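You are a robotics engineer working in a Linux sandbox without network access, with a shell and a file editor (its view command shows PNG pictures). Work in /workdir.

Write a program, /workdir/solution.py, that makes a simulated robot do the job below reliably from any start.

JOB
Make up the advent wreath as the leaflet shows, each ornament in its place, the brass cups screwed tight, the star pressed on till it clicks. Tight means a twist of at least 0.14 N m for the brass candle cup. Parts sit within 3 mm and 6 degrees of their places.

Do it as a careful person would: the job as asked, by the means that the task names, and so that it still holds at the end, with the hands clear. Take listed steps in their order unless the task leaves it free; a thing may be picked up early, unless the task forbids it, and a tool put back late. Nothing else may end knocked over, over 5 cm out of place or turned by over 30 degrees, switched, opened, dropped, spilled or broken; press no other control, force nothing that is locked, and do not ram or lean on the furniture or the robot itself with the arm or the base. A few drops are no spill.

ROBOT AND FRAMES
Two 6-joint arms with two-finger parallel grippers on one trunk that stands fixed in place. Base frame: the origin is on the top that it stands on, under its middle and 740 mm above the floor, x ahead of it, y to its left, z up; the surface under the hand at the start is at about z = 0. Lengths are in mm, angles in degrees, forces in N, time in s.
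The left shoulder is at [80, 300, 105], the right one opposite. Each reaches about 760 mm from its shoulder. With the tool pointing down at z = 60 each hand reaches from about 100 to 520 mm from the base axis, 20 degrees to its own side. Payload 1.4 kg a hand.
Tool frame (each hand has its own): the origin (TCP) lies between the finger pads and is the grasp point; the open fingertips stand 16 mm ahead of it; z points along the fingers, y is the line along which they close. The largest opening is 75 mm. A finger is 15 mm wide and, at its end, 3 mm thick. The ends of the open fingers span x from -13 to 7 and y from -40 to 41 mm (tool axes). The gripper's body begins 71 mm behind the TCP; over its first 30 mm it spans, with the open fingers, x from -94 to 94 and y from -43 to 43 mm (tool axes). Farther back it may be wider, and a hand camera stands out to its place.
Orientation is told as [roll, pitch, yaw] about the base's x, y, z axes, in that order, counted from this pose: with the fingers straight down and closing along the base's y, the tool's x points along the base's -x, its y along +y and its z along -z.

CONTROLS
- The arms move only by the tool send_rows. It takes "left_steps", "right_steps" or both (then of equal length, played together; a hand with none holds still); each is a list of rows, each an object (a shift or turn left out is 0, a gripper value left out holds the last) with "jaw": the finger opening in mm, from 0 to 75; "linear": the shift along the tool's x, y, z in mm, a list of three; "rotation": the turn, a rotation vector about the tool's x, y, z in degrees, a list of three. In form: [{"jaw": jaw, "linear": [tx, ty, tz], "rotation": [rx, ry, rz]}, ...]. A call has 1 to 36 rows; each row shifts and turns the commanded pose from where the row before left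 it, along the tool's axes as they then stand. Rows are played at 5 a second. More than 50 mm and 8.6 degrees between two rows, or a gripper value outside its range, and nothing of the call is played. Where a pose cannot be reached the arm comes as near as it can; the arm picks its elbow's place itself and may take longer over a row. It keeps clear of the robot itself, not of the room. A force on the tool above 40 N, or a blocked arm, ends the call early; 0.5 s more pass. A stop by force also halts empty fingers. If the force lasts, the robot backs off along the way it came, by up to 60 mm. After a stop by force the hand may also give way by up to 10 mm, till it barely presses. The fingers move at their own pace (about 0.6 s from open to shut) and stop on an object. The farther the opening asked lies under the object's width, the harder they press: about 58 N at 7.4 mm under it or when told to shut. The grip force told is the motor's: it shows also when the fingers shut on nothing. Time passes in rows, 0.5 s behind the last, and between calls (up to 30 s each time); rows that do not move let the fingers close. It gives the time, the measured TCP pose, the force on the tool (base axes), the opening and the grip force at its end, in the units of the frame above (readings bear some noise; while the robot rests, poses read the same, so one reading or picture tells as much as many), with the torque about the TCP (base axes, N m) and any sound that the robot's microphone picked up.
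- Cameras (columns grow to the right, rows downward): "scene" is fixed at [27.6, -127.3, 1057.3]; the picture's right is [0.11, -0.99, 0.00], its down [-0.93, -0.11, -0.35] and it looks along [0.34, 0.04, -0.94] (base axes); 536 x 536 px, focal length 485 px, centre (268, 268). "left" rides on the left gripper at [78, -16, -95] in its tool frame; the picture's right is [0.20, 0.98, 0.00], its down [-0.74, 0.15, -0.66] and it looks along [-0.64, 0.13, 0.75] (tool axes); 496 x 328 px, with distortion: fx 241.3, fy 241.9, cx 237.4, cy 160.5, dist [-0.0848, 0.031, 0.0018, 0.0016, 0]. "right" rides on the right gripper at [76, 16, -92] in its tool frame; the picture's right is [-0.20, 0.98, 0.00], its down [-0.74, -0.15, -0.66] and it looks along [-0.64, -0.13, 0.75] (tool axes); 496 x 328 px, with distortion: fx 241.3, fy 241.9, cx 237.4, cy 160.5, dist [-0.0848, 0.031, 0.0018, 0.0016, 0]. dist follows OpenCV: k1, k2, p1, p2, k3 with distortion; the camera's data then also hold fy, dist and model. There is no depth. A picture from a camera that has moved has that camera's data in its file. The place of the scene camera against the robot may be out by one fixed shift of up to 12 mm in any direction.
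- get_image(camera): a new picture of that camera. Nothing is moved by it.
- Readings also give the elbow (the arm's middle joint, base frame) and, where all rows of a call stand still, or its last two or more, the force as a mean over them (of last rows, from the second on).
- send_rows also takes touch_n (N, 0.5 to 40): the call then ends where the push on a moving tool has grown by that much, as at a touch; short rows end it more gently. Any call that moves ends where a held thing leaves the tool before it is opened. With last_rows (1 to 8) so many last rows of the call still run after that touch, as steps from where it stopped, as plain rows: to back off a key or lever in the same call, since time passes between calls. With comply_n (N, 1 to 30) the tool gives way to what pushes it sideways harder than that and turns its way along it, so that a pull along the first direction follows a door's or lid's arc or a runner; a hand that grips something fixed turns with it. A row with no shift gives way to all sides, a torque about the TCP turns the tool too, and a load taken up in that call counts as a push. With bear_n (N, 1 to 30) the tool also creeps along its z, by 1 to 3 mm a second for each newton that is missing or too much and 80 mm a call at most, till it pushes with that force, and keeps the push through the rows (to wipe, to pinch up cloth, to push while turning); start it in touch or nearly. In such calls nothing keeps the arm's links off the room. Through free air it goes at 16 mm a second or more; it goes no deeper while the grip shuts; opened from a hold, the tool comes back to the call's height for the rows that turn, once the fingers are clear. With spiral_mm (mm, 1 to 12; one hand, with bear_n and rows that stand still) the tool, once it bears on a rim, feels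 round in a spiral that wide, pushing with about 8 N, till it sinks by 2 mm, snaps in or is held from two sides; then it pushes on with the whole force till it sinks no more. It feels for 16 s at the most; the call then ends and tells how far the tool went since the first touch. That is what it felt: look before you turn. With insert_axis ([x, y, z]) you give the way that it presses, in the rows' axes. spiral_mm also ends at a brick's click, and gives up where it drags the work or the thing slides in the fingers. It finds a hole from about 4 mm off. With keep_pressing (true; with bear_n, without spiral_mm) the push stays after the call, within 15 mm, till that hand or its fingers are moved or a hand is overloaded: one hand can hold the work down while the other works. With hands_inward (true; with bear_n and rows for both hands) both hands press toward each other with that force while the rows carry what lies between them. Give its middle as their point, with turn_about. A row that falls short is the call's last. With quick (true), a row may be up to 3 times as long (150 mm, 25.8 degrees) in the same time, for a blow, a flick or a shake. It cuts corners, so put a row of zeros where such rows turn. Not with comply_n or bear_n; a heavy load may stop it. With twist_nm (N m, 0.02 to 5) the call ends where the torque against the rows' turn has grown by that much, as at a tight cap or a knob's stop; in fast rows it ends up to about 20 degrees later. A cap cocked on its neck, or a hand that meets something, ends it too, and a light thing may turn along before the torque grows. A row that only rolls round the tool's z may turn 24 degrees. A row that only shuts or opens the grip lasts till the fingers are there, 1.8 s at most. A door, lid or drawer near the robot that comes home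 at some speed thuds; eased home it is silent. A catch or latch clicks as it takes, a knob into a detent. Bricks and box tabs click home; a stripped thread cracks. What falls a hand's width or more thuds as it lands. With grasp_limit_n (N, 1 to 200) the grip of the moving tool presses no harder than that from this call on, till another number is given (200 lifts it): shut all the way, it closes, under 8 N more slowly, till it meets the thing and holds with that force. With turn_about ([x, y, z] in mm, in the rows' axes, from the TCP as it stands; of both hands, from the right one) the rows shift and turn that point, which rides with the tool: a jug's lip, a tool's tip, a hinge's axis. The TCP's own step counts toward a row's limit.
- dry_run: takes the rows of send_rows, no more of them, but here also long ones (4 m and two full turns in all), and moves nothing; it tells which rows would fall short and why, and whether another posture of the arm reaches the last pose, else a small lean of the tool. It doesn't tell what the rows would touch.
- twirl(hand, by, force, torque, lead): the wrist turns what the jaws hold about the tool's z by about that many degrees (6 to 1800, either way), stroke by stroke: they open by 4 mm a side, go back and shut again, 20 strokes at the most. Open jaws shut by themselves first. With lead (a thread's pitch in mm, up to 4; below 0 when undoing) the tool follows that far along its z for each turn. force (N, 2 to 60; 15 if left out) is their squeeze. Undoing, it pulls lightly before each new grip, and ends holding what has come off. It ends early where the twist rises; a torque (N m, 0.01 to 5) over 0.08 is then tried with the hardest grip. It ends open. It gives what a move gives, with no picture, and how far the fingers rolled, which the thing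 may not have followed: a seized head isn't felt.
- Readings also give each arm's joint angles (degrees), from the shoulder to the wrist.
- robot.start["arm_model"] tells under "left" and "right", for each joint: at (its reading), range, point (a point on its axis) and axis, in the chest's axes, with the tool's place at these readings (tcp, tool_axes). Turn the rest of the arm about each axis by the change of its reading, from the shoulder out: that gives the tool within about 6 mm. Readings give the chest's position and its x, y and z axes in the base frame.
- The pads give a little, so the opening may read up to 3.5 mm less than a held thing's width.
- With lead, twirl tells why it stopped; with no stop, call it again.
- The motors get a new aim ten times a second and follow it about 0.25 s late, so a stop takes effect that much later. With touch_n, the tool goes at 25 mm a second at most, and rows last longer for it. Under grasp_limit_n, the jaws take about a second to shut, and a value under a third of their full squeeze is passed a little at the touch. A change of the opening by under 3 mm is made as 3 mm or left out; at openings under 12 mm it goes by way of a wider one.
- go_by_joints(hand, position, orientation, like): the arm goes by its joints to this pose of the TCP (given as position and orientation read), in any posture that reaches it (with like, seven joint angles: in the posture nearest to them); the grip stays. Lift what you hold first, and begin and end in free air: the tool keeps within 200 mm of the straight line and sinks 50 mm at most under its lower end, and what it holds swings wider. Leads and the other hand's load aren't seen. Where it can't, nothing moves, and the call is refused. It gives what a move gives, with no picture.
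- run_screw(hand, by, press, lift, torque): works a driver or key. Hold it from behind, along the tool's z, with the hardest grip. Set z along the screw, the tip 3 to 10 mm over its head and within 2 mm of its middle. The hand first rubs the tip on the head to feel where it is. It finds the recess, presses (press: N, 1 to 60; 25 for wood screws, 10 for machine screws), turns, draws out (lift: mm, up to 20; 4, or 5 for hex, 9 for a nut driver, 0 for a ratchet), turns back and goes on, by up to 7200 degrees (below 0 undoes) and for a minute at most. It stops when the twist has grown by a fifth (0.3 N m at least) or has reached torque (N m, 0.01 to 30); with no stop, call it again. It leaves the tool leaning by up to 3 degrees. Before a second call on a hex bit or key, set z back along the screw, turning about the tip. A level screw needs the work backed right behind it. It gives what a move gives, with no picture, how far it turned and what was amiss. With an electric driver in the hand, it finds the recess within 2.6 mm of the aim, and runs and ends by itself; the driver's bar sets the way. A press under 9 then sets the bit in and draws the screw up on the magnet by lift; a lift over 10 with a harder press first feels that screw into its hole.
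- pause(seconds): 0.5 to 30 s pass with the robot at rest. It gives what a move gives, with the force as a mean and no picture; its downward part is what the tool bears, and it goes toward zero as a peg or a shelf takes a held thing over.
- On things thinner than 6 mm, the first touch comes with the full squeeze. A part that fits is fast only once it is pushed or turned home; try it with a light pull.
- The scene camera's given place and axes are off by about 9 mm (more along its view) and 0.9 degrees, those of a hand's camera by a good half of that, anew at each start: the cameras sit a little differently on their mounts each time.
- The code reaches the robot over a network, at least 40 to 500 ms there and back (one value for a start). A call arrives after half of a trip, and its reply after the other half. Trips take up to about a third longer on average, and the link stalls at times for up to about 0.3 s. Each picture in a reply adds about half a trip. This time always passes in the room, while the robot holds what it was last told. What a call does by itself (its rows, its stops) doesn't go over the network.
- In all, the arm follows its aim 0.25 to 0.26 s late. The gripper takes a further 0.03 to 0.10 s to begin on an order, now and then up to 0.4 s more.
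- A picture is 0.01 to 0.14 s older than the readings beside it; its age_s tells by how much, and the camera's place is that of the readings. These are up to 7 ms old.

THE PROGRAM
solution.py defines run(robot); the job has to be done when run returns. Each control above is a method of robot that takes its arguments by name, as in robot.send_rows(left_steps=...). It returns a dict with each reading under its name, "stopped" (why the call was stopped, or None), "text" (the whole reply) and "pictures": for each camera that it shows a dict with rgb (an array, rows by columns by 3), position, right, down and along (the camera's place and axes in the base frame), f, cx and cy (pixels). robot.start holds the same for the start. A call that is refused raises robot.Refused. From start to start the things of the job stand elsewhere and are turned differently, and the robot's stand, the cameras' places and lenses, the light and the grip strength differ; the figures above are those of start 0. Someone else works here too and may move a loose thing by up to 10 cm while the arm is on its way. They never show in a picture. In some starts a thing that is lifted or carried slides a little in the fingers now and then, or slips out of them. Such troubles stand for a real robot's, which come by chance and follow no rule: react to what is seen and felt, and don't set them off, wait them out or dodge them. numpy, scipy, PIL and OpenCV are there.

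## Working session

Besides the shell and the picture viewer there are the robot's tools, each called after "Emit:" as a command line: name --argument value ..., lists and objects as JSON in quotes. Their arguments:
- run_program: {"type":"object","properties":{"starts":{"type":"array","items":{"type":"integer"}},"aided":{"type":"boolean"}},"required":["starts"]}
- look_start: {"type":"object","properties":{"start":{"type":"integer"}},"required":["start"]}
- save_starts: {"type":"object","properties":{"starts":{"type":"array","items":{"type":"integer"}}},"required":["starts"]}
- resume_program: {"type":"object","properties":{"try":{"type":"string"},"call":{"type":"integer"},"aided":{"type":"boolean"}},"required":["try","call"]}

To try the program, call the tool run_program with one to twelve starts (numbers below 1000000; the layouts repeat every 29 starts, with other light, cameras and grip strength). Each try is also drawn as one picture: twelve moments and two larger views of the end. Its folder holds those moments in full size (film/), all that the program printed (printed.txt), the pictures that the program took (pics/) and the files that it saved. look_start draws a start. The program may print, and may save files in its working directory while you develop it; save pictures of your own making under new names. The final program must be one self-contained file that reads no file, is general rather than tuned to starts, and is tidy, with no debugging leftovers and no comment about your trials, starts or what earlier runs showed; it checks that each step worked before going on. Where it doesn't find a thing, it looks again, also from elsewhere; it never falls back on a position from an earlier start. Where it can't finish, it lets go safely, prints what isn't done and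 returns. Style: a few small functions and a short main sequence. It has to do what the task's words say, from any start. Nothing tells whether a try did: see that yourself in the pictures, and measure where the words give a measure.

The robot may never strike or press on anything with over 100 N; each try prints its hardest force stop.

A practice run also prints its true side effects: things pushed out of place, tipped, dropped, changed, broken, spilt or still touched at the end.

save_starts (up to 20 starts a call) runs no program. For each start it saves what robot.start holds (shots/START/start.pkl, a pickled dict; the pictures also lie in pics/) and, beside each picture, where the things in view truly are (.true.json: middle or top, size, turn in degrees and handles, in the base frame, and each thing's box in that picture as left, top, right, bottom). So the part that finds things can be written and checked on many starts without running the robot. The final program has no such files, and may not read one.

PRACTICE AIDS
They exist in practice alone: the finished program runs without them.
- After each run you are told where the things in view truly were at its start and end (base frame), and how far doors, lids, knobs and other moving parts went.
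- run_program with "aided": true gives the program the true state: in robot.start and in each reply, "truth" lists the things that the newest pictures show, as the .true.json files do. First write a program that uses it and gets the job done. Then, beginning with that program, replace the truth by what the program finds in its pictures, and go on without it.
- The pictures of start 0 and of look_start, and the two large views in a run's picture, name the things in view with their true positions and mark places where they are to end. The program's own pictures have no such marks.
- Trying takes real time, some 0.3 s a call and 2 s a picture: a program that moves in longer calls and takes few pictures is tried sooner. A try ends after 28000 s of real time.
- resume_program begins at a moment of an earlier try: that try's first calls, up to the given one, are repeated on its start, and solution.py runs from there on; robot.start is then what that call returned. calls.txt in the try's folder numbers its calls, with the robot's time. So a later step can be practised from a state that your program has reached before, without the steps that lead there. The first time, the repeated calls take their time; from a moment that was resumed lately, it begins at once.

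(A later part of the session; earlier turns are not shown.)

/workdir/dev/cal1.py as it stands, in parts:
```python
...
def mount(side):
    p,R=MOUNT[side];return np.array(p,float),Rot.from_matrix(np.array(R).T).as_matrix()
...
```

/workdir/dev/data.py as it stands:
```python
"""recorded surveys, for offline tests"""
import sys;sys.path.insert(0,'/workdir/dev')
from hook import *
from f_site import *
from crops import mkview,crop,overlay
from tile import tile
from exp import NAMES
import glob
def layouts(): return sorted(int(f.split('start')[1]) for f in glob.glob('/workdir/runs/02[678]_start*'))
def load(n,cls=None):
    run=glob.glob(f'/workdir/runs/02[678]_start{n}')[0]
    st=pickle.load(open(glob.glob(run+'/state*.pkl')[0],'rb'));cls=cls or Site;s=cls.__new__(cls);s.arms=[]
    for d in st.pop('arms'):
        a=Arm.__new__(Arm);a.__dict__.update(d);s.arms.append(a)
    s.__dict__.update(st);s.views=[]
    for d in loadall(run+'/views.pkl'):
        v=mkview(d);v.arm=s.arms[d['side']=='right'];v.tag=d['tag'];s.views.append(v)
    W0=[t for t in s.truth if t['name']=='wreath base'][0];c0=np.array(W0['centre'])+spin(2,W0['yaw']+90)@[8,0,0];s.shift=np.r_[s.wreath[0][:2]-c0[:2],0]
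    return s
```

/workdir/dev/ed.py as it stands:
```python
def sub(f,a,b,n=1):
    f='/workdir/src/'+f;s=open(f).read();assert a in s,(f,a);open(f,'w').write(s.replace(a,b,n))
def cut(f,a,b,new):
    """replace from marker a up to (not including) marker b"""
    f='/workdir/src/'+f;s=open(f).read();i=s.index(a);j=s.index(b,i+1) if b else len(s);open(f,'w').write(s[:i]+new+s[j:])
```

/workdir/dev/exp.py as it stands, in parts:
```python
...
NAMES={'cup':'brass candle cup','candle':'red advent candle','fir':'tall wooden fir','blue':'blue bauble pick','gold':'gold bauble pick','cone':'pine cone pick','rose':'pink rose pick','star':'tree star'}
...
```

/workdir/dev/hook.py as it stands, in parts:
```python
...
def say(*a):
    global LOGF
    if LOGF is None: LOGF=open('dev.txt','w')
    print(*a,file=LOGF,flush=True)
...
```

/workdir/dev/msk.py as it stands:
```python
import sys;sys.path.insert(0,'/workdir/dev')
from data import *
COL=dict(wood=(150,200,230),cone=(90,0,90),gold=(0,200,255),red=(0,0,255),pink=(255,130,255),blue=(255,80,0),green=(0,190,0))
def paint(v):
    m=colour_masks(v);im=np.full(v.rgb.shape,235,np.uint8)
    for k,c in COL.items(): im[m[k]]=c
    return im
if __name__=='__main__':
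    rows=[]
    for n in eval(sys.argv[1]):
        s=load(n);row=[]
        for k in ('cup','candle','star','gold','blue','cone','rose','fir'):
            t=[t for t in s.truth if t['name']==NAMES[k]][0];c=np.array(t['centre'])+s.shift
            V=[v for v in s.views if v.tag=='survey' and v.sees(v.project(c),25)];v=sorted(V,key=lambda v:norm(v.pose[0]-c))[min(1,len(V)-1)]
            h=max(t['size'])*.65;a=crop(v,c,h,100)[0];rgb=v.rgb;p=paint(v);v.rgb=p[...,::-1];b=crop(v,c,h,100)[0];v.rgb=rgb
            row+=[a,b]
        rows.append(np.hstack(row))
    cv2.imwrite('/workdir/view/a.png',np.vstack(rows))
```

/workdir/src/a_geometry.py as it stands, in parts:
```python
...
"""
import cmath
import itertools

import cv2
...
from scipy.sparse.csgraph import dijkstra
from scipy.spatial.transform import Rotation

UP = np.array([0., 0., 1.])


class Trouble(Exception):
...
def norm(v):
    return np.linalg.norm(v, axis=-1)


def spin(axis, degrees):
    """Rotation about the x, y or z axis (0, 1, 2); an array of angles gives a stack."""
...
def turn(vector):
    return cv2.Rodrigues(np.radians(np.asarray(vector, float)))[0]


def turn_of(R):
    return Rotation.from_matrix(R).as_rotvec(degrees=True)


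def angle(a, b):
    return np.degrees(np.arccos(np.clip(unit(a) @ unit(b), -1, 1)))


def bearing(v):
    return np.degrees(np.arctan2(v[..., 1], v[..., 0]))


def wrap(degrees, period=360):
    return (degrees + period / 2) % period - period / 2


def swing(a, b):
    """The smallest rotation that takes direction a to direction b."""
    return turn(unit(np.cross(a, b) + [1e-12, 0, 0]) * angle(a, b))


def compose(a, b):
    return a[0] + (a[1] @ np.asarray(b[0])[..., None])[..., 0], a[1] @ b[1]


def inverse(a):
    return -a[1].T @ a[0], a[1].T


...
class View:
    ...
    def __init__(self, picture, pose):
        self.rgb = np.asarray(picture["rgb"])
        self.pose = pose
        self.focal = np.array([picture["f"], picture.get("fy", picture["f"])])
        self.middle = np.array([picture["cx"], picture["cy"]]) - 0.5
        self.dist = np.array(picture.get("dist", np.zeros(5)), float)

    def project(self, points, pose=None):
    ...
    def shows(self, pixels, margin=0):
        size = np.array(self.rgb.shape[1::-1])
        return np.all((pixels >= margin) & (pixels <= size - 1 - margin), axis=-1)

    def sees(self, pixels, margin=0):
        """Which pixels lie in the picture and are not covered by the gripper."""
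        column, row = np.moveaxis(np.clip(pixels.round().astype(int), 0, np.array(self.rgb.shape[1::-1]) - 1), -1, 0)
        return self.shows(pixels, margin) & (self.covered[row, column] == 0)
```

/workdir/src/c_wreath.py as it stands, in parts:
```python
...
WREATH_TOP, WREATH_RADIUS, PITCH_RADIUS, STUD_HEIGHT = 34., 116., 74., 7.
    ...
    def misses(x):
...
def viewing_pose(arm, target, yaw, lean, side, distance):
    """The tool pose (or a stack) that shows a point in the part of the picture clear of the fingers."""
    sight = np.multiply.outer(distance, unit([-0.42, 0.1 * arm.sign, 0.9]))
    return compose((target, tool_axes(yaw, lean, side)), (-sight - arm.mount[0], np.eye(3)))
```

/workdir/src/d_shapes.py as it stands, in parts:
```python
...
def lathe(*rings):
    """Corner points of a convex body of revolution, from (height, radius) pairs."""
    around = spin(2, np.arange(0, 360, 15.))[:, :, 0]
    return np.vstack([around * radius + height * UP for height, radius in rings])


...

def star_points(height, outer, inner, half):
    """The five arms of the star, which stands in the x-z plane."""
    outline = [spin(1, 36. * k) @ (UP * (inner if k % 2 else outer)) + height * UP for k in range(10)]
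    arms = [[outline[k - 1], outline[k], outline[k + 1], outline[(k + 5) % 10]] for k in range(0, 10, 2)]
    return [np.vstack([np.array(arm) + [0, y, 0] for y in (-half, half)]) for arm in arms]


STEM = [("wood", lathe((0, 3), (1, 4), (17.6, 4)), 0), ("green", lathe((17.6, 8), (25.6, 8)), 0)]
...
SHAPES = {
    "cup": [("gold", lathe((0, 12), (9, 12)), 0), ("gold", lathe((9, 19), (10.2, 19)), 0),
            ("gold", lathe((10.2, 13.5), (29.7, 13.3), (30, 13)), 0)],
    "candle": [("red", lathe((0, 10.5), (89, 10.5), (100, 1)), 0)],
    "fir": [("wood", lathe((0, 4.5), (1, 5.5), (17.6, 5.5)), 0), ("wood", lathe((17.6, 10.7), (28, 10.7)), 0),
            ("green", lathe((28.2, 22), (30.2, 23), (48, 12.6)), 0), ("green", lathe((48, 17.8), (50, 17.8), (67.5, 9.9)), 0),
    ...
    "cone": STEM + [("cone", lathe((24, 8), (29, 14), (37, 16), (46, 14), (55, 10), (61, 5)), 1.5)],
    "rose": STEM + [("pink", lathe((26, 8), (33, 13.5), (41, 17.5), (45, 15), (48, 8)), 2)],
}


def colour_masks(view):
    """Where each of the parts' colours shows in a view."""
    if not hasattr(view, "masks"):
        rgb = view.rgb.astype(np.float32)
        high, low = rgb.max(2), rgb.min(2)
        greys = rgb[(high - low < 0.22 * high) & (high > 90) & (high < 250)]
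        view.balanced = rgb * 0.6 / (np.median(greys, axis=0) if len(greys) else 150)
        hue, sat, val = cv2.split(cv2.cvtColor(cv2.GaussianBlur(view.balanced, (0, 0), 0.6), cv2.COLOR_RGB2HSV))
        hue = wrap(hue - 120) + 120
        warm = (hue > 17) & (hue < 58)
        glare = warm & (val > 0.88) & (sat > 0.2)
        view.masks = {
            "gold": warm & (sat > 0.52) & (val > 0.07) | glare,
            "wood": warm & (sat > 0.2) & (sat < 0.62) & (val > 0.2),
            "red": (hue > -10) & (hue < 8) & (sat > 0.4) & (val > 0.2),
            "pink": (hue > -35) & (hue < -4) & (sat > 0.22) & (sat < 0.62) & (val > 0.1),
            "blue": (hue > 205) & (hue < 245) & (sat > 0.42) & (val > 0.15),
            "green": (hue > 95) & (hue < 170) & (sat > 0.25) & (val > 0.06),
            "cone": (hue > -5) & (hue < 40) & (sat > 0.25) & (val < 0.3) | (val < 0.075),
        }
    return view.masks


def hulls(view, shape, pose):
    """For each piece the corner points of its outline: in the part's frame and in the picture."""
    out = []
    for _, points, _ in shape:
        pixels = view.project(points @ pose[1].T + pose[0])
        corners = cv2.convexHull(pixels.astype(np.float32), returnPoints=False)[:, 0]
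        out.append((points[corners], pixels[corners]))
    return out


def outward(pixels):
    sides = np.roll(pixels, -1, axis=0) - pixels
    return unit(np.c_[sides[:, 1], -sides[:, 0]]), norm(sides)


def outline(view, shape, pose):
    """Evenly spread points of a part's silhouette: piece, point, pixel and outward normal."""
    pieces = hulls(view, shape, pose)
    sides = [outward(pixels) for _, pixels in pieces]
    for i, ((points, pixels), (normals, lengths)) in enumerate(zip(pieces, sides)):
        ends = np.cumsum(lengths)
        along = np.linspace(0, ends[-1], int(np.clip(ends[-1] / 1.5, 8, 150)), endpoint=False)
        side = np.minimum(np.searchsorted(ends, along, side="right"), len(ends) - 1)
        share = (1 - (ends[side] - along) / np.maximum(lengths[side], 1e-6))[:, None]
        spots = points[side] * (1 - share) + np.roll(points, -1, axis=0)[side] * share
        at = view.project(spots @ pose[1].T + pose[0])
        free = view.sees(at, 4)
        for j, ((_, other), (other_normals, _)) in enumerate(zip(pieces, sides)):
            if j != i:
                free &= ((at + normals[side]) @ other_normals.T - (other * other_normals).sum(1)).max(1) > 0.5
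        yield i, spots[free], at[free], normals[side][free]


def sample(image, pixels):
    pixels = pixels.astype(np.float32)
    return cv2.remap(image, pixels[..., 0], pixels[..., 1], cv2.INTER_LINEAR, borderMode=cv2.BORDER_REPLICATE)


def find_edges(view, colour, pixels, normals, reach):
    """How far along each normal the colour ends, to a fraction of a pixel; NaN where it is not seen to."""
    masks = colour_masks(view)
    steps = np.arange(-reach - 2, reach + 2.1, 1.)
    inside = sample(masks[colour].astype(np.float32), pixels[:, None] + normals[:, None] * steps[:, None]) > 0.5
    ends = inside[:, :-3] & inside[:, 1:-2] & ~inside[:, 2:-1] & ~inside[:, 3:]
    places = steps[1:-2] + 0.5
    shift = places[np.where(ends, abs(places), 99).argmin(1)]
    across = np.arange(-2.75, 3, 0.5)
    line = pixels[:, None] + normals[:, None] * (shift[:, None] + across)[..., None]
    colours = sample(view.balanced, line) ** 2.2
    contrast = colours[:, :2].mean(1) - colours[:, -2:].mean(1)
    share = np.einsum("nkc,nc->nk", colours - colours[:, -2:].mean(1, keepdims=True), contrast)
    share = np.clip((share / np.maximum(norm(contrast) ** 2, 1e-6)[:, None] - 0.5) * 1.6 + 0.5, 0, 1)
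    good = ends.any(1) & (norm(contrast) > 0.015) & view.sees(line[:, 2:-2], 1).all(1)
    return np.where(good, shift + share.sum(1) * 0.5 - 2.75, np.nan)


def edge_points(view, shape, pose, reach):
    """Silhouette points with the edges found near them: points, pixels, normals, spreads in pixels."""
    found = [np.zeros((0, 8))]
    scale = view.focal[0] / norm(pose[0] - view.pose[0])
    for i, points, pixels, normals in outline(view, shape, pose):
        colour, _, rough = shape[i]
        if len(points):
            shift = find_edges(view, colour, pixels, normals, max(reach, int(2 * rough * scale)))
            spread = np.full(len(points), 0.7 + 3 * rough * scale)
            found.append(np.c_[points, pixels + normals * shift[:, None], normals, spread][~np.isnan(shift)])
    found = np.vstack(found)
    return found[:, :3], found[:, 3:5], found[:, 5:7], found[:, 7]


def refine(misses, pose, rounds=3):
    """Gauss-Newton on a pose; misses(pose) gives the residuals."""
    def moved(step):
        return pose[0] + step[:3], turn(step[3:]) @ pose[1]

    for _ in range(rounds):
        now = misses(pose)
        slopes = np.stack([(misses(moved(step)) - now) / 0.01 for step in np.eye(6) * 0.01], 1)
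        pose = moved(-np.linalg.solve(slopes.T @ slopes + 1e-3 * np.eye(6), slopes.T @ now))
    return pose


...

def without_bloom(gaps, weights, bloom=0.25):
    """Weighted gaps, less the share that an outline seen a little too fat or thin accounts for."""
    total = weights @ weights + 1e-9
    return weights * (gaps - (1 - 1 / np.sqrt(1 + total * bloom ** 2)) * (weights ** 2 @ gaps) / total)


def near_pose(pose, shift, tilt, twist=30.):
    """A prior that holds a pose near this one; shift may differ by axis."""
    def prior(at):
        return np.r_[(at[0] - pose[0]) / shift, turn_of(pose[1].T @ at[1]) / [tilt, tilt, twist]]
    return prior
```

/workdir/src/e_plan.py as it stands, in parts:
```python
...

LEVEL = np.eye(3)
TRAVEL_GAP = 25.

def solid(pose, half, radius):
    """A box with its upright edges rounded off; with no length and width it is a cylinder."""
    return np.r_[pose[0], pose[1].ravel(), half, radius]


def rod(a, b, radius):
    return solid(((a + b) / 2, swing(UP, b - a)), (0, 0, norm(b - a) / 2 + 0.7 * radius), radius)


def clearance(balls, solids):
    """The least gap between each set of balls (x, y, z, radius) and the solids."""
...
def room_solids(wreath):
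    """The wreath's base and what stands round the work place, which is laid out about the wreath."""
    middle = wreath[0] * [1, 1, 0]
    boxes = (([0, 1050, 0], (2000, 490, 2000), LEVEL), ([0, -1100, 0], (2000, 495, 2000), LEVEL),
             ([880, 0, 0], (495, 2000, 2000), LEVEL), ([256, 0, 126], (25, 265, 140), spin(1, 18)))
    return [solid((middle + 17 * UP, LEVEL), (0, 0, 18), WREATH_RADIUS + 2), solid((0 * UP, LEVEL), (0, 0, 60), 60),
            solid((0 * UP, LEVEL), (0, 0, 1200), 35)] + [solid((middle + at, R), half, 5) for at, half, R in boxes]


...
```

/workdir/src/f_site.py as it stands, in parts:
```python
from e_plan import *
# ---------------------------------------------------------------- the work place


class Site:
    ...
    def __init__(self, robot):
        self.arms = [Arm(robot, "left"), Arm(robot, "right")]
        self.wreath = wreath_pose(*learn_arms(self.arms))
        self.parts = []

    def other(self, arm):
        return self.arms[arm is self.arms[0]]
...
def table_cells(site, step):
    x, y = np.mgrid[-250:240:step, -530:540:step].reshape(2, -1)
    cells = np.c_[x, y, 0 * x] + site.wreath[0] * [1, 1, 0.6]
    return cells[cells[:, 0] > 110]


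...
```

View /workdir/view/a.png

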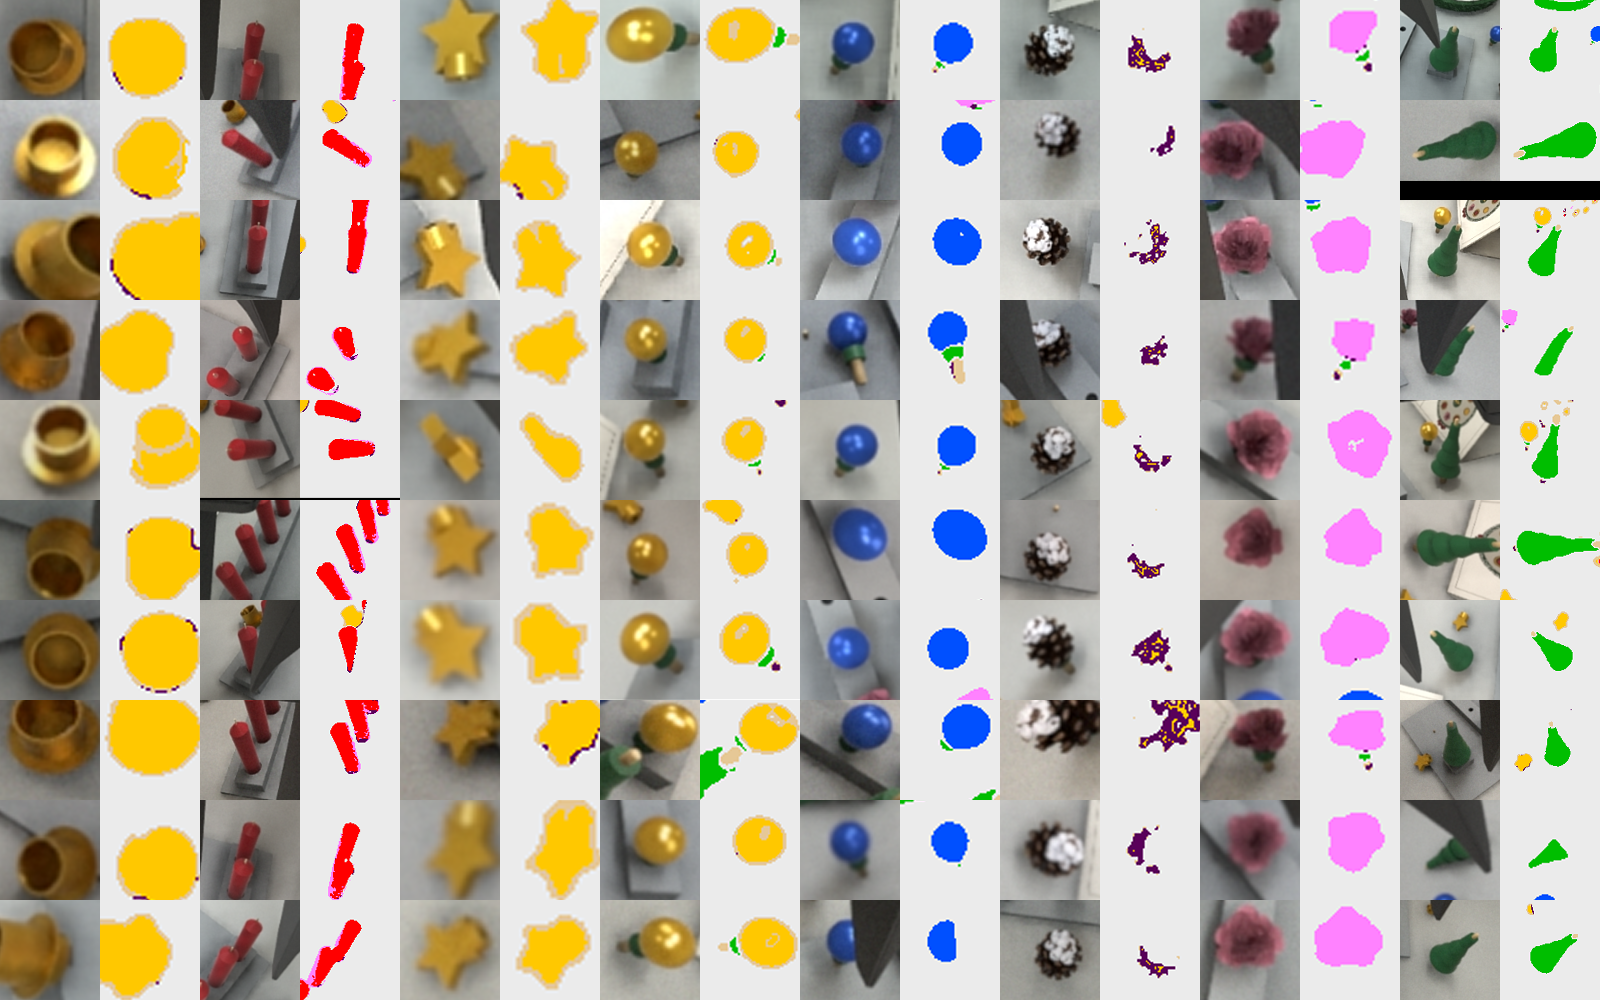

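```bash
cd /workdir/src; PYTHONPATH=/workdir/dev python - <<'E'
from ed import *
cut('d_shapes.py','def colour_masks','def hulls','''def grown(mask, by):
    return cv2.dilate(mask.astype(np.uint8), cv2.getStructuringElement(cv2.MORPH_ELLIPSE, (2 * by + 1,) * 2)) > 0


def cone_mask(brown, dark):
    """The pine cone shows as brown specks among dark and white ones: this gives their hull."""
    mask = np.zeros(brown.shape, np.uint8)
    groups, _ = ndimage.label(grown(brown, 3))
    for i, box in enumerate(ndimage.find_objects(groups), 1):
        specks = (groups[box] == i) & brown[box]
        if specks.sum() >= 12 and max(specks.shape) < 140:
            near = grown((groups == i) & brown, max(specks.shape) // 4 + 2)
            cv2.fillConvexPoly(mask, cv2.convexHull(cv2.findNonZero((near & (dark | brown)).astype(np.uint8))), 1)
    return mask > 0


def colour_masks(view):
    """Where each of the parts' colours shows in a view; "plain" is where bright ground shows."""
    if view.masks is None:
        rgb = view.rgb.astype(np.float32)
        high, low = rgb.max(2), rgb.min(2)
        greys = rgb[(high - low < 0.22 * high) & (high > 90) & (high < 250)]
        view.balance = np.float32(0.6 / (np.median(greys, axis=0) if len(greys) else np.full(3, 150)))
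        hue, sat, val = cv2.split(cv2.cvtColor(cv2.GaussianBlur(rgb * view.balance, (0, 0), 0.6), cv2.COLOR_RGB2HSV))
        hue = wrap(hue - 120) + 120
        warm = (hue > 17) & (hue < 58)
        brass = grown(ndimage.binary_opening(warm & (sat > 0.52) & (val > 0.24), iterations=1), 12)
        view.masks = masks = {
            "gold": brass & warm & ((sat > 0.52) & (val > 0.05) | (val > 0.88) & (sat > 0.2)),
            "red": (hue > -12) & (hue < 8) & (sat > 0.4) & (val > 0.12),
            "pink": (hue > -35) & (hue < -4) & (sat > 0.22) & (sat < 0.62) & (val > 0.1),
            "blue": (hue > 205) & (hue < 245) & (sat > 0.42) & (val > 0.15),
            "green": (hue > 95) & (hue < 170) & (sat > 0.25) & (val > 0.06),
        }
        coloured = grown(ndimage.binary_opening(np.any(list(masks.values()), axis=0)), 2)
        free = ~coloured & (view.covered == 0)
        masks["cone"] = cone_mask(free & (hue > -5) & (hue < 42) & (sat > 0.2) & (val < 0.25), free & (val < 0.3))
        masks["wood"] = warm & (sat > 0.2) & (sat < 0.62) & (val > 0.15)
        masks["plain"] = ~np.any(list(masks.values()), axis=0) & (val > 0.3)
    return view.masks


''')
sub('d_shapes.py','colours = sample(view.balanced, line) ** 2.2','colours = (sample(view.rgb.astype(np.float32), line) * view.balance) ** 2.2')
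sub('a_geometry.py','''        self.pose = pose
''','''        self.pose, self.masks = pose, None
''')
E
cd /workdir; python dev/msk.py "layouts()"
```

```text
(no output)
```

View /workdir/view/a.png

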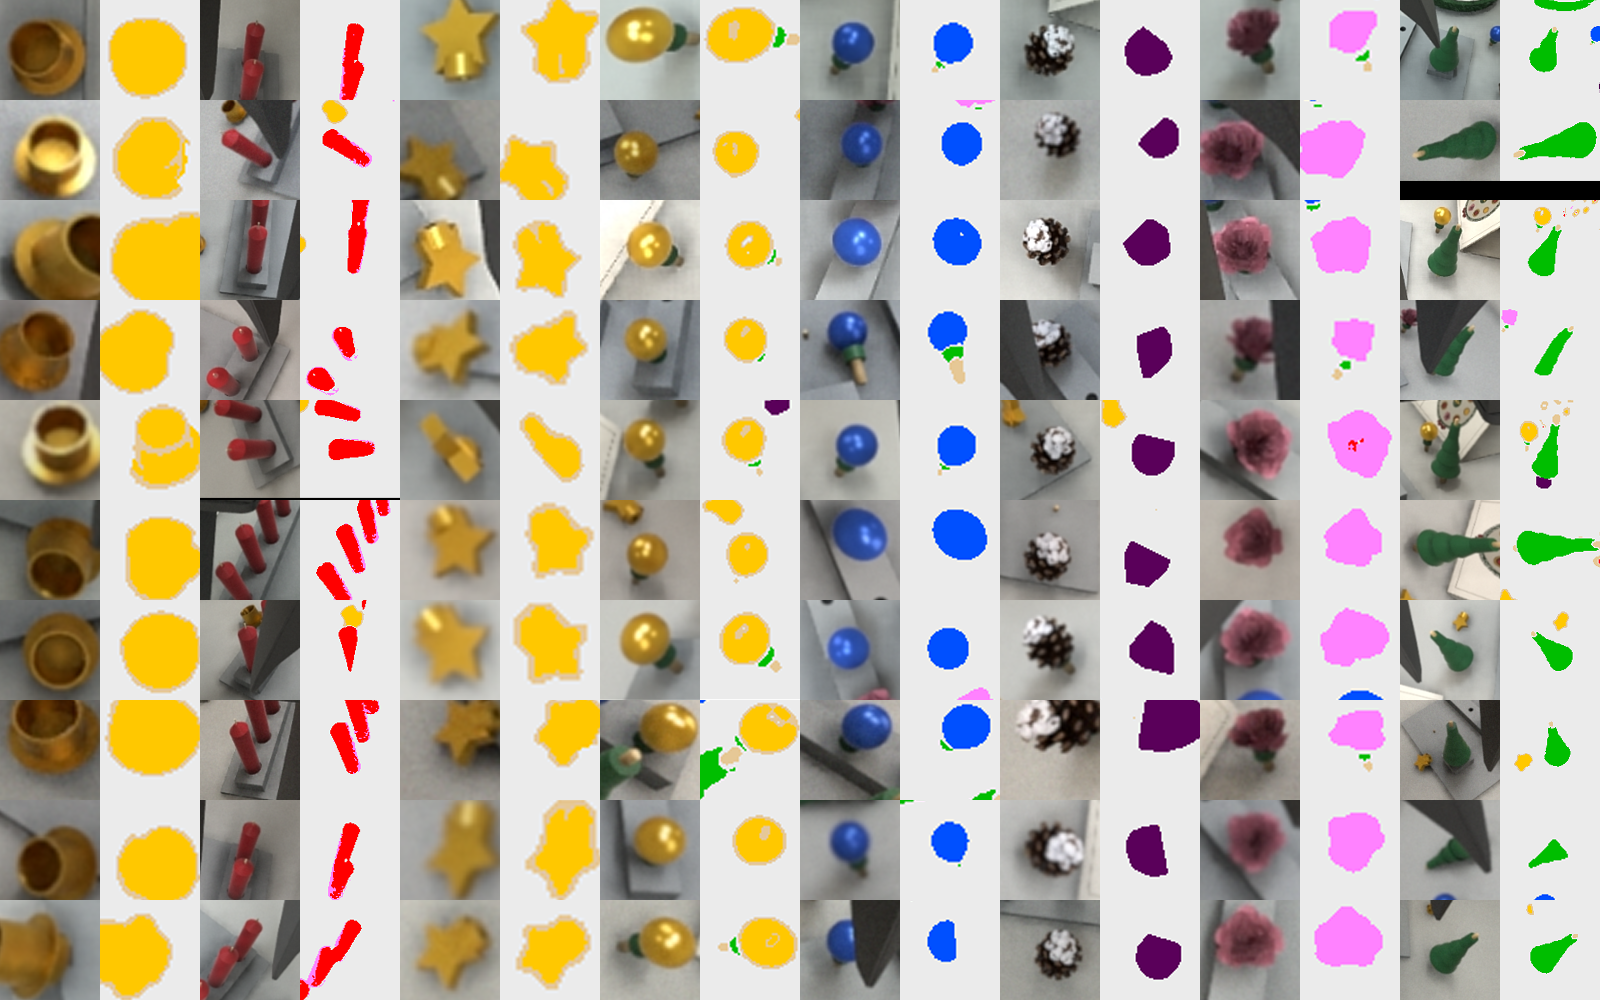

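```bash
cd /workdir/src; PYTHONPATH=/workdir/dev python - <<'E'
from ed import *
sub('a_geometry.py','import cmath\n','import cmath\nimport copy\n')
sub('a_geometry.py','''UP = np.array([0., 0., 1.])
''','''UP = np.array([0., 0., 1.])
LEVEL = np.eye(3)
''')
sub('e_plan.py','LEVEL = np.eye(3)\n','')
sub('c_wreath.py','(-sight - arm.mount[0], np.eye(3))','(-sight - arm.mount[0], LEVEL)')
sub('a_geometry.py','''def inverse(a):''','''def put(pose, points):
    return points @ pose[1].T + pose[0]


def inverse(a):''')
sub('d_shapes.py','''def star_points''','''def block(x, y, z):
    return np.array(list(itertools.product(x, y, z)), float)


def star_points''')
cut('d_shapes.py','''    "rose": STEM''','def grown','''    "rose": STEM + [("pink", lathe((26, 8), (33, 13.5), (41, 17.5), (45, 15), (48, 8)), 2)],
    "candle board": [("grey", block((-85, 85), (-110, 110), (0, 8)), 0), ("grey", block((16, 64), (-100, 100), (8, 26)), 0)],
    "trimmings board": [("grey", block((-85, 85), (-110, 110), (0, 8)), 0), ("grey", block((-56, -24), (-100, 100), (8, 26)), 0),
                        ("grey", block((19, 61), (19, 61), (8, 26)), 0), ("grey", block((38, 42), (-42, -38), (8, 15)), 0)],
}
Kind = collections.namedtuple("Kind", "count colour core tilts")   # core: height of its middle; tilts: how it can rest
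KINDS = {
    "cup": Kind(4, "gold", 15, (0, 30, 52, 106, 180)),
    "candle": Kind(4, "red", 50, (0, 90)),
    "fir": Kind(1, "green", 50, (0, 103)),
    "star": Kind(1, "gold", 17, (0, 97)),
    "blue": Kind(1, "blue", 41, (0, 73)),
    "gold": Kind(1, "gold", 41, (0, 73)),
    "cone": Kind(1, "cone", 40, (0, 73)),
    "rose": Kind(1, "pink", 39, (0, 73)),
}


class Part:
    """A thing of the job. Its pose is that of its foot; below floor it is sunk in a hole."""

    def __init__(self, kind, pose, floor=-99.):
        self.kind, self.pose, self.floor = kind, pose, floor
        self.shape = SHAPES[kind]
        self.seat = None

    @property
    def core(self):
        return put(self.pose, KINDS[self.kind].core * UP)

    @property
    def tilt(self):
        return angle(self.pose[1][:, 2], UP)

    def at(self, pose):
        return Part(self.kind, pose, self.floor)


''')
sub('a_geometry.py','import copy\n','import collections\nimport copy\n')
cut('d_shapes.py','def hulls','def outward','''def hulls(view, part):
    """For each piece above the floor: colour, roughness, and its outline's corners in the room and in the picture."""
    for colour, points, rough in part.shape:
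        points = put(part.pose, points)
        if points[:, 2].max() > part.floor + 1:
            points[:, 2] = np.maximum(points[:, 2], part.floor)
            pixels = view.project(points)
            corners = cv2.convexHull(pixels.astype(np.float32), returnPoints=False)[:, 0]
            yield colour, rough, points[corners], pixels[corners]


def paint(canvas, pixels, value=1):
    cv2.fillConvexPoly(canvas, (pixels * 8).round().astype(np.int32), value, cv2.LINE_8, 3)


def scale_at(view, point):
    return view.focal[0] / max((point - view.pose[0]) @ view.pose[1][:, 2], 30)


def unhidden(view, part, others):
    """The view, with what other parts hide of this part or blur with it counted as covered."""
    colour_masks(view)
    hidden = np.zeros_like(view.covered)
    sight = part.core - view.pose[0]
    for other in others:
        if other is not part and other.pose is not None and angle(other.core - view.pose[0], sight) < 45:
            nearer = norm((other.core - view.pose[0])[:2]) < norm(sight[:2]) + 15
            for colour, _, _, pixels in hulls(view, other):
                if nearer or colour == KINDS[part.kind].colour:
                    paint(hidden, pixels)
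    view = copy.copy(view)
    view.covered = view.covered | grown(hidden, 2)
    return view


''')
cut('d_shapes.py','def outline','def sample','''def outline(view, part):
    """Evenly spread points of each piece's silhouette: colour, roughness, points, pixels and outward normals."""
    pieces = list(hulls(view, part))
    sides = [outward(piece[3]) for piece in pieces]
    for i, ((colour, rough, points, _), (normals, lengths)) in enumerate(zip(pieces, sides)):
        ends = np.cumsum(lengths)
        along = np.linspace(0, ends[-1], int(np.clip(ends[-1] / 1.5, 8, 150)), endpoint=False)
        side = np.minimum(np.searchsorted(ends, along, side="right"), len(ends) - 1)
        share = (1 - (ends[side] - along) / np.maximum(lengths[side], 1e-6))[:, None]
        spots = points[side] * (1 - share) + np.roll(points, -1, axis=0)[side] * share
        at = view.project(spots)
        free = view.sees(at, 4) & (spots[:, 2] > part.floor + 1.5)
        for j, (other, (other_normals, _)) in enumerate(zip(pieces, sides)):
            if j != i:
                free &= ((at + normals[side]) @ other_normals.T - (other[3] * other_normals).sum(1)).max(1) > 0.5
        if free.any():
            yield colour, rough, spots[free], at[free], normals[side][free]


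''')
cut('d_shapes.py','def find_edges','def refine','''def find_edges(view, colour, pixels, normals, reach):
    """How far along each normal the colour ends, to a fraction of a pixel; NaN where it is not seen to."""
    steps = np.arange(-reach - 2, reach + 2.1, 1.)
    inside = sample(colour_masks(view)[colour].view(np.uint8), pixels[:, None] + normals[:, None] * steps[:, None]) > 0
    ends = inside[:, :-3] & inside[:, 1:-2] & ~inside[:, 2:-1] & ~inside[:, 3:]
    places = steps[1:-2] + 0.5
    shift = places[np.where(ends, abs(places), 99).argmin(1)]
    line = pixels[:, None] + normals[:, None] * (shift[:, None] + np.arange(-2.75, 3, 0.5))[..., None]
    good = ends.any(1) & view.sees(line[:, 2:-2], 1).all(1)
    if colour != "cone":
        colours = (sample(view.rgb, line) * view.balance) ** 2.2
        contrast = colours[:, :2].mean(1) - colours[:, -2:].mean(1)
        share = np.einsum("nkc,nc->nk", colours - colours[:, -2:].mean(1, keepdims=True), contrast)
        share = np.clip((share / np.maximum(norm(contrast) ** 2, 1e-6)[:, None] - 0.5) * 1.6 + 0.5, 0, 1)
        good &= norm(contrast) > 0.01
        shift += share.sum(1) * 0.5 - 3
    return np.where(good, shift, np.nan)


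def edge_points(view, part, reach):
    """Silhouette points with the edges found within reach (mm) of them: points, pixels, normals, spreads."""
    found = [np.zeros((0, 8))]
    scale = scale_at(view, part.core)
    for colour, rough, points, pixels, normals in outline(view, part):
        shift = find_edges(view, colour, pixels, normals, max(2, round(max(reach, 2 * rough) * scale)))
        spread = np.full(len(points), 0.7 + 3 * rough * scale)
        found.append(np.c_[points, pixels + normals * shift[:, None], normals, spread][~np.isnan(shift)])
    return np.split(np.vstack(found), [3, 5, 7], axis=1)


def edge_misses(view, part, reach):
    """A function that tells how badly the part's silhouette lies on the edges, for a motion of part or camera."""
    points, pixels, normals, spread = edge_points(view, part, reach)
    points, slack = put(inverse(part.pose), points), max(reach * scale_at(view, part.core), 2)

    def gaps(pose, camera):
        return ((view.project(put(pose, points), camera) - pixels) * normals).sum(1)

    weights = min(1, 3 / slack) / np.hypot(spread[:, 0], gaps(part.pose, view.pose) * 2 / slack)
    return lambda pose=part.pose, camera=view.pose: without_bloom(gaps(pose, camera), weights)


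''')
cut('d_shapes.py','def refine','def without_bloom','''def refine(misses, pose, about):
    """One Gauss-Newton step on a pose, turning it about a point; misses(pose) gives the residuals."""
    def moved(step):
        R = turn(step[3:])
        return about + R @ (pose[0] - about) + step[:3], R @ pose[1]

    now = misses(pose)
    slopes = np.stack([(misses(moved(step)) - now) / 0.01 for step in np.eye(6) * 0.01], 1)
    return moved(-np.linalg.solve(slopes.T @ slopes + 1e-3 * np.eye(6), slopes.T @ now))


def fit_part(views, part, prior, reaches=(8, 6, 4, 3, 2, 1.5, 1.5)):
    """The part, moved until its silhouette lies on the edges in the views."""
    for reach in reaches:
        edges = [edge_misses(view, part, reach) for view in views]
        part = part.at(refine(lambda at: np.concatenate([prior(at)] + [misses(at) for misses in edges]), part.pose, part.core))
    return part


''')
cut('d_shapes.py','def near_pose',None,'''def near_pose(pose, shift, tilt, twist=30., about=0.):
    """A prior that holds a pose near this one, at a point of its axis; shift may differ by axis."""
    def prior(at):
        return np.r_[(put(at, about * UP) - put(pose, about * UP)) / shift, turn_of(pose[1].T @ at[1]) / [tilt, tilt, twist]]
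    return prior


def likeness(views, part):
    """From 0 to 1, how well the part at its pose explains the colours there and next to it."""
    right = wrong = 0.
    shown = []
    for view in views:
        masks, scale = colour_masks(view), scale_at(view, part.core)
        pieces = list(hulls(view, part))
        rim = int(5 * scale) + 1
        corners = np.vstack([piece[3] for piece in pieces])
        low = np.clip(corners.min(0).astype(int) - rim, 0, view.rgb.shape[1::-1])
        high = np.clip(corners.max(0).astype(int) + rim + 2, 0, view.rgb.shape[1::-1])
        if (high > low).all():
            box = np.s_[low[1]:high[1], low[0]:high[0]]
            body, free = np.zeros((high - low)[::-1], np.uint8), view.covered[box] == 0
            for piece in pieces:
                paint(body, piece[3] - low)
            own, inside = masks[KINDS[part.kind].colour][box] & free, body > 0
            fitting = np.any([masks[colour][box] for colour in {piece[0] for piece in pieces}], axis=0)
            right += (inside & fitting & free).sum() / scale
            wrong += ((inside & masks["plain"][box] & free).sum() + (own & grown(body, rim) & ~inside).sum()) / scale
            shown.append((inside & own).sum() / max(inside.sum(), 1))
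    return right / (right + wrong + 1) * min(1, sum(shown) / min(len(views), 2.5) / 0.45) if shown else 0.
''')
sub('e_plan.py','''def rod(''','''def part_solids(part):
    solids = []
    for colour, points, _ in part.shape:
        low, high = points.min(0), points.max(0)
        half = (high - low) / 2
        radius = 0.5 if colour == "grey" else half[:2].min()
        solids.append(solid(compose(part.pose, ((low + high) / 2, LEVEL)), half - [radius, radius, 0], radius))
    return solids


def part_balls(part):
    """Balls that fill out a part, in its own frame."""
    balls = []
    for _, points, _ in part.shape:
        radius, low, high = abs(points[:, :2]).max(), points[:, 2].min(), points[:, 2].max()
        inset = min(0.7 * radius, (high - low) / 2)
        balls += [(0, 0, z, radius) for z in np.linspace(low + inset, high - inset, int((high - low) / (radius + 3)) + 1)]
    return np.array(balls)


def rod(''')
sub('e_plan.py','solid((middle + 17 * UP, LEVEL), (0, 0, 18), WREATH_RADIUS + 2)','solid((middle + 17 * UP, LEVEL), (0, 0, 17), WREATH_RADIUS + 2)')
E
cat > /workdir/src/g_find.py <<'E'
from f_site import *
# ---------------------------------------------------------------- finding the things


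def find_board(site, views, sign):
    """The board on one side of the wreath: a rectangle darker and bluer than the table."""
    x, y = np.mgrid[-190:230:2, 90:510:2]
    ground = np.stack([x, y * sign, 0 * x], -1) + site.wreath[0] * [1, 1, 0] + 8 * UP
    layers = []
    for view in views:
        masks, pixels = colour_masks(view), view.project(ground)
        rgb = np.log(sample(view.rgb, pixels) * view.balance + 0.01)
        plain = view.sees(pixels, 2) & (sample(masks["plain"].view(np.uint8), pixels) > 0)
        layers.append(np.ma.array(np.minimum(rgb @ [2.5, 0.5, -2], -0.3), mask=~plain))
    shade = np.ma.median(np.ma.stack(layers), axis=0)
    shade = shade.filled(np.ma.median(shade)).astype(np.float32)
    best = -np.inf
    offsets = np.stack(np.mgrid[-140:141:2, -140:141:2], -1)
    for yaw in np.arange(-30, 30.1, 1.5):
        out = (abs((offsets * [1, sign]) @ spin(2, yaw)[:2, :2]) - [85, 110]).max(-1)
        frame = np.where(abs(out) < 8, np.sign(out), 0)
        frame[frame < 0] *= (frame > 0).sum() / (frame < 0).sum()
        match = cv2.filter2D(shade, -1, frame.astype(np.float32))[40:-40, 50:-50]
        if match.max() > best:
            i, j = np.unravel_index(match.argmax(), match.shape)
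            best, pose = match.max(), (ground[i + 40, j + 50] * [1, 1, 0], spin(2, yaw))
    return Part("candle board" if sign > 0 else "trimmings board", pose)


def colour_votes(views, cells, colours):
    """For each colour, the points above the cells that show it in several views and the ground in hardly any."""
    low, high = cells.min(0) - 18, cells.max(0) + 18
    grid = np.stack(np.meshgrid(np.arange(low[0], high[0], 5), np.arange(low[1], high[1], 5), np.arange(5, 105, 7.),
                                indexing="ij"), -1)
    votes = {colour: np.zeros(grid.shape[:-1], np.float32) for colour in [*colours, "plain"]}
    for view in views:
        pixels = view.project(grid)
        seen = view.sees(pixels)
        column, row = pixels[seen].round().astype(int).T
        for colour, count in votes.items():
            count[seen] += colour_masks(view)[colour][row, column]
    return grid, {colour: np.where((votes[colour] >= 2) & (votes[colour] >= 3 * votes["plain"]), votes[colour], 0)
                  for colour in colours}


def best_views(views, point, count=5):
    showing = [view for view in views if view.sees(view.project(point), 10)]
    return sorted(showing, key=lambda view: norm(view.pose[0] - point))[:count]


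def resting(kind, tilt, heading, point, level):
    """A part at rest on a level, with its core over a point."""
    R = spin(2, heading) @ spin(0, tilt)
    lowest = min((points @ R[2]).min() for _, points, _ in SHAPES[kind])
    return Part(kind, (np.r_[(point - R[:, 2] * KINDS[kind].core)[:2], level - lowest], R))


def guesses(site, kind, point):
    """The ways in which a part can stand or lie at a point."""
    level = site.level(point)
    out = [resting(kind, tilt, heading, point, level) for tilt in KINDS[kind].tilts
           for heading in (range(0, 360, 15) if tilt % 180 or kind == "star" else [0])]
    if level > 20 and kind not in ("cup", "star"):
        out.append(Part(kind, (np.r_[point[:2], level - 18], LEVEL), level))
    return out


def settled(views, guess, shift=8., reaches=(8, 6, 4, 3, 2, 1.5, 1.5)):
    """A resting part fitted to the views. What stands nearly upright stands upright."""
    core = KINDS[guess.kind].core
    stands = guess.tilt < 1 and guess.kind != "cup"
    part = fit_part(views, guess, near_pose(guess.pose, [shift, shift, 4], 0.5 if stands else 12, about=core), reaches)
    if part.tilt < 9:
        R = swing(part.pose[1][:, 2], UP) @ part.pose[1]
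        part.pose = part.core - core * UP, R
    return part


def star_turns(star):
    """The five poses in which the star's points look the same."""
    middle = put(star.pose, 18 * UP)
    turns = [star.pose[1] @ spin(1, 72. * k) for k in range(5)]
    return [star.at((middle - 18 * R[:, 2], R)) for R in turns]


def identify(site, views, kinds, point):
    """The kind and pose that best explain what the views show at a point, with the likeness."""
    views = [unhidden(view, Part(kinds[0], (point - KINDS[kinds[0]].core * UP, LEVEL)), site.parts)
             for view in best_views(views, point)]
    rank = lambda parts: sorted(((likeness(views, part), part) for part in parts), key=lambda pair: -pair[0])
    tried = [guess for kind in kinds for _, guess in rank(guesses(site, kind, point))[:2]]
    tried += [guess for kind in kinds for guess in guesses(site, kind, point)[::-1] if guess.tilt < 1 and kind != "star"]
    score, part = rank(settled(views, guess) for guess in tried)[0]
    if part.kind == "star" and part.tilt > 9:
        score, part = rank(settled(views, guess, 3, (3, 2, 1.5)) for guess in star_turns(part))[0]
    return score, part


def find_parts(site, views, cells):
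    """Adds the parts that are still unaccounted for and show above the cells."""
    grid, votes = colour_votes(views, cells, {KINDS[kind].colour for kind in site.missing()})
    away = norm((grid - site.wreath[0])[..., :2])
    ruled_out = (away < WREATH_RADIUS + 4) & (grid[..., 2] < 40) | (norm(grid - put(site.wreath, [-122, 0, -12])) < 32)
    ruled_out |= clearance(np.concatenate([grid, 0 * grid[..., :1]], -1)[..., None, :], np.array(room_solids(site.wreath)[1:])) < 5
    for colour, weight in votes.items():
        weight[ruled_out] = 0
        points, weight = grid[weight > 0], weight[weight > 0]
        for _ in range(10):
            kinds = [kind for kind in site.missing() if KINDS[kind].colour == colour]
            known = [solid for part in site.parts if part.pose is not None for solid in part_solids(part)]
            if known and len(points):
                keep = clearance(np.c_[points, 0 * weight][:, None], np.array(known)) > 8
                points, weight = points[keep], weight[keep]
            if not kinds or weight.sum() < 15:
                break
            tree = KDTree(points)
            point = points[np.argmax([weight[near].sum() for near in tree.query_ball_point(points, 13)])]
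            for _ in range(3):
                near = tree.query_ball_point(point, 22)
                point = np.average(points[near], axis=0, weights=weight[near])
            score, part = identify(site, views, kinds, point)
            site.note("found", colour, point, part.kind, round(score, 2), part.pose[0], round(part.tilt))  #DEV
            if score > 0.5:
                site.parts.append(part)
                part.score = score  #DEV
            keep = norm(points - point) > 18
            points, weight = points[keep], weight[keep]
E
PYTHONPATH=/workdir/dev python - <<'E'
from ed import *
sub('a_geometry.py','from scipy.spatial.transform','from scipy.spatial import KDTree\nfrom scipy.spatial.transform')
sub('f_site.py','''        self.parts = []

''','''        self.parts, self.boards = [], []

    def note(self, *words):  #DEV
        say(*words)  #DEV

    def missing(self):
        return [kind for kind in KINDS if sum(part.kind == kind for part in self.parts) < KINDS[kind].count]

    def level(self, point):
        """The height of the table, board, rail or wreath under a point."""
        solids = np.array(room_solids(self.wreath)[:1] + [s for board in self.boards for s in part_solids(board)])
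        return next((z for z in (WREATH_TOP, 26., 8.) if clearance(np.array([[*point[:2], z - 1, 0]]), solids) < 0), 0.)

''')
sub('f_site.py','from e_plan import *\n','from e_plan import *\nfrom hook import say  #DEV\n')
E
cd /workdir; cat > dev/det.py <<'E'
import sys;sys.path.insert(0,'/workdir/dev')
from data import *
from g_find import *
def detect(n,verbose=False):
    s=load(n);s.parts=[];s.boards=[];s.note=(print if verbose else lambda *a:0);V=[v for v in s.views if v.tag=='survey'];t0=time.time()
    cells=table_cells(s,35)
    for a in s.arms:
        own=[v for v in V if v.arm is a];s.boards.append(find_board(s,own,a.sign));find_parts(s,own,cells[(cells[:,1]-s.wreath[0][1])*a.sign>120])
    s.V=V;s.cpu=time.time()-t0;return s
if __name__=='__main__':
  for n in eval(sys.argv[1]):
    s=detect(n,len(sys.argv)>2);print('==',n,'%.0fs'%s.cpu,'missing',s.missing())
    mid=dict(cup=15,candle=50,fir=57,star=18,blue=28,gold=28,cone=31,rose=24.5);A=[];B=[];T=[]
    for p in s.parts:
        c=put(p.pose,mid[p.kind]*UP);ts=[t for t in s.truth if t['name']==NAMES[p.kind]]
        if not ts: print('no truth',p.kind);continue
        t=min(ts,key=lambda t:norm(t['centre']-c+s.shift));A.append(c);B.append(t['centre']);T.append((p,t))
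    A,B=np.array(A),np.array(B);e=A-B-s.shift;c=np.c_[-B[:,1]+s.wreath[0][1],B[:,0]-s.wreath[0][0]];ok=norm(e)<25;a=(e[ok,:2]*c[ok]).sum()/(c[ok]**2).sum();e[:,:2]-=a*c
    print(' '.join('%s[%.0f %.0f %.0f|%d/%d %.2f]'%(p.kind[:4],*d,p.tilt,t['tilt'],p.score)+('<%d>'%wrap(bearing(p.pose[1][:,0])-t['yaw']-np.degrees(a),180) if p.kind=='star' else '') for (p,t),d in zip(T,e)))
    for b in s.boards:
        t=[t for t in s.truth if t['name']==b.kind]
        if t: d=b.pose[0]-t[0]['centre']-s.shift;print('  ',b.kind,(d[:2]-a*np.array([-b.pose[0][1]+s.wreath[0][1],b.pose[0][0]-s.wreath[0][0]])).round(),round(bearing(b.pose[1][:,0])-t[0]['yaw']-90-np.degrees(a),1),end='')
    print()
E
python dev/det.py "[0]" v
```

```text
found gold [231.63 288.76  16.72] cup 0.99 [231.93 289.25   0.02] 0
found gold [376.02 130.04  16.43] cup 0.88 [377.12 129.38  -1.53] 0
found gold [299.81 326.99  20.28] cup 0.93 [300.05 325.14   9.3 ] 0
found gold [204.88 395.64  16.15] cup 0.87 [205.28 395.1    0.68] 0
found gold [364.32 130.95  44.45] star 0.0 [364.32 130.95   0.  ] 0
found gold [234.11 285.71  43.89] star 0.0 [234.11 285.71   0.  ] 0
found gold [327.87 113.22  89.89] star 0.0 [327.87 113.22   0.  ] 0
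found gold [209.03 376.37  37.2 ] star 0.0 [209.03 376.37   0.  ] 0
found gold [341.72 111.42  66.73] star 0.0 [341.72 111.42   0.  ] 0
found gold [296.25 319.29  54.  ] star 0.0 [296.25 319.29   8.  ] 0
found pink [406.38 282.33  38.07] rose 0.1 [445.37 281.96  32.21] 77
found pink [406.87 329.83  26.58] rose 0.06 [446.07 330.35  30.2 ] 74
found pink [402.09 231.54  34.84] rose 0.14 [421.89 267.92  29.11] 74
found pink [406.03 182.33  98.33] rose 0.09 [427.74 214.22  29.98] 76
found pink [416.87 287.33  17.83] rose 0.07 [376.74 273.9   28.16] 72
found pink [410.65 186.95  15.77] rose 0.08 [378.68 167.35  29.63] 72
found pink [404.92 181.22  43.89] rose 0.1 [442.96 191.26  30.03] 75
found red [410.19 284.17  37.3 ] candle 0.84 [408.65 283.65  11.07] 0
found red [412.72 335.61  36.67] candle 0.83 [409.55 333.62  11.04] 0
found red [408.46 235.15  46.96] candle 0.89 [408.17 233.41   9.77] 0
found red [407.11 183.5   84.69] candle 0.88 [407.45 183.48   9.94] 0
found cone [ 513.8  -281.51   28.19] cone 0.72 [ 520.17 -318.34    7.02] 63
found gold [ 498.49 -456.32   36.94] gold 0.92 [ 496.91 -455.77   -0.47] 0
found gold [ 395.39 -376.26   15.39] star 0.89 [ 399.89 -362.96   18.43] 95
found blue [ 483.47 -191.32   37.78] blue 0.78 [ 483.23 -191.04   -1.44] 0
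found pink [ 503.96 -390.85   34.92] rose 0.79 [ 502.8  -390.71   -2.35] 0
found green [ 396.82 -264.65   31.94] fir 0.92 [ 401.47 -264.97    8.43] 0
== 0 11s missing []
cup[-3 1 0|0/0 0.99] cup[-2 1 -2|0/0 0.88] cup[-2 1 1|0/0 0.93] cup[-3 2 1|0/0 0.87] cand[-2 1 3|0/0 0.84] cand[-2 1 3|0/0 0.83] cand[-2 0 2|0/0 0.89] cand[-2 1 2|0/0 0.88] cone[2 -11 -10|62/0 0.72] gold[-3 -3 -0|0/0 0.92] star[-4 -3 3|95/97 0.89]<0> blue[-1 -1 -1|0/0 0.78] rose[-1 -1 -2|0/0 0.79] fir[-3 0 -1|0/4 0.92]
   candle board [-6. -2.] 2.2   trimmings board [ 0. -4.] -2.3
```

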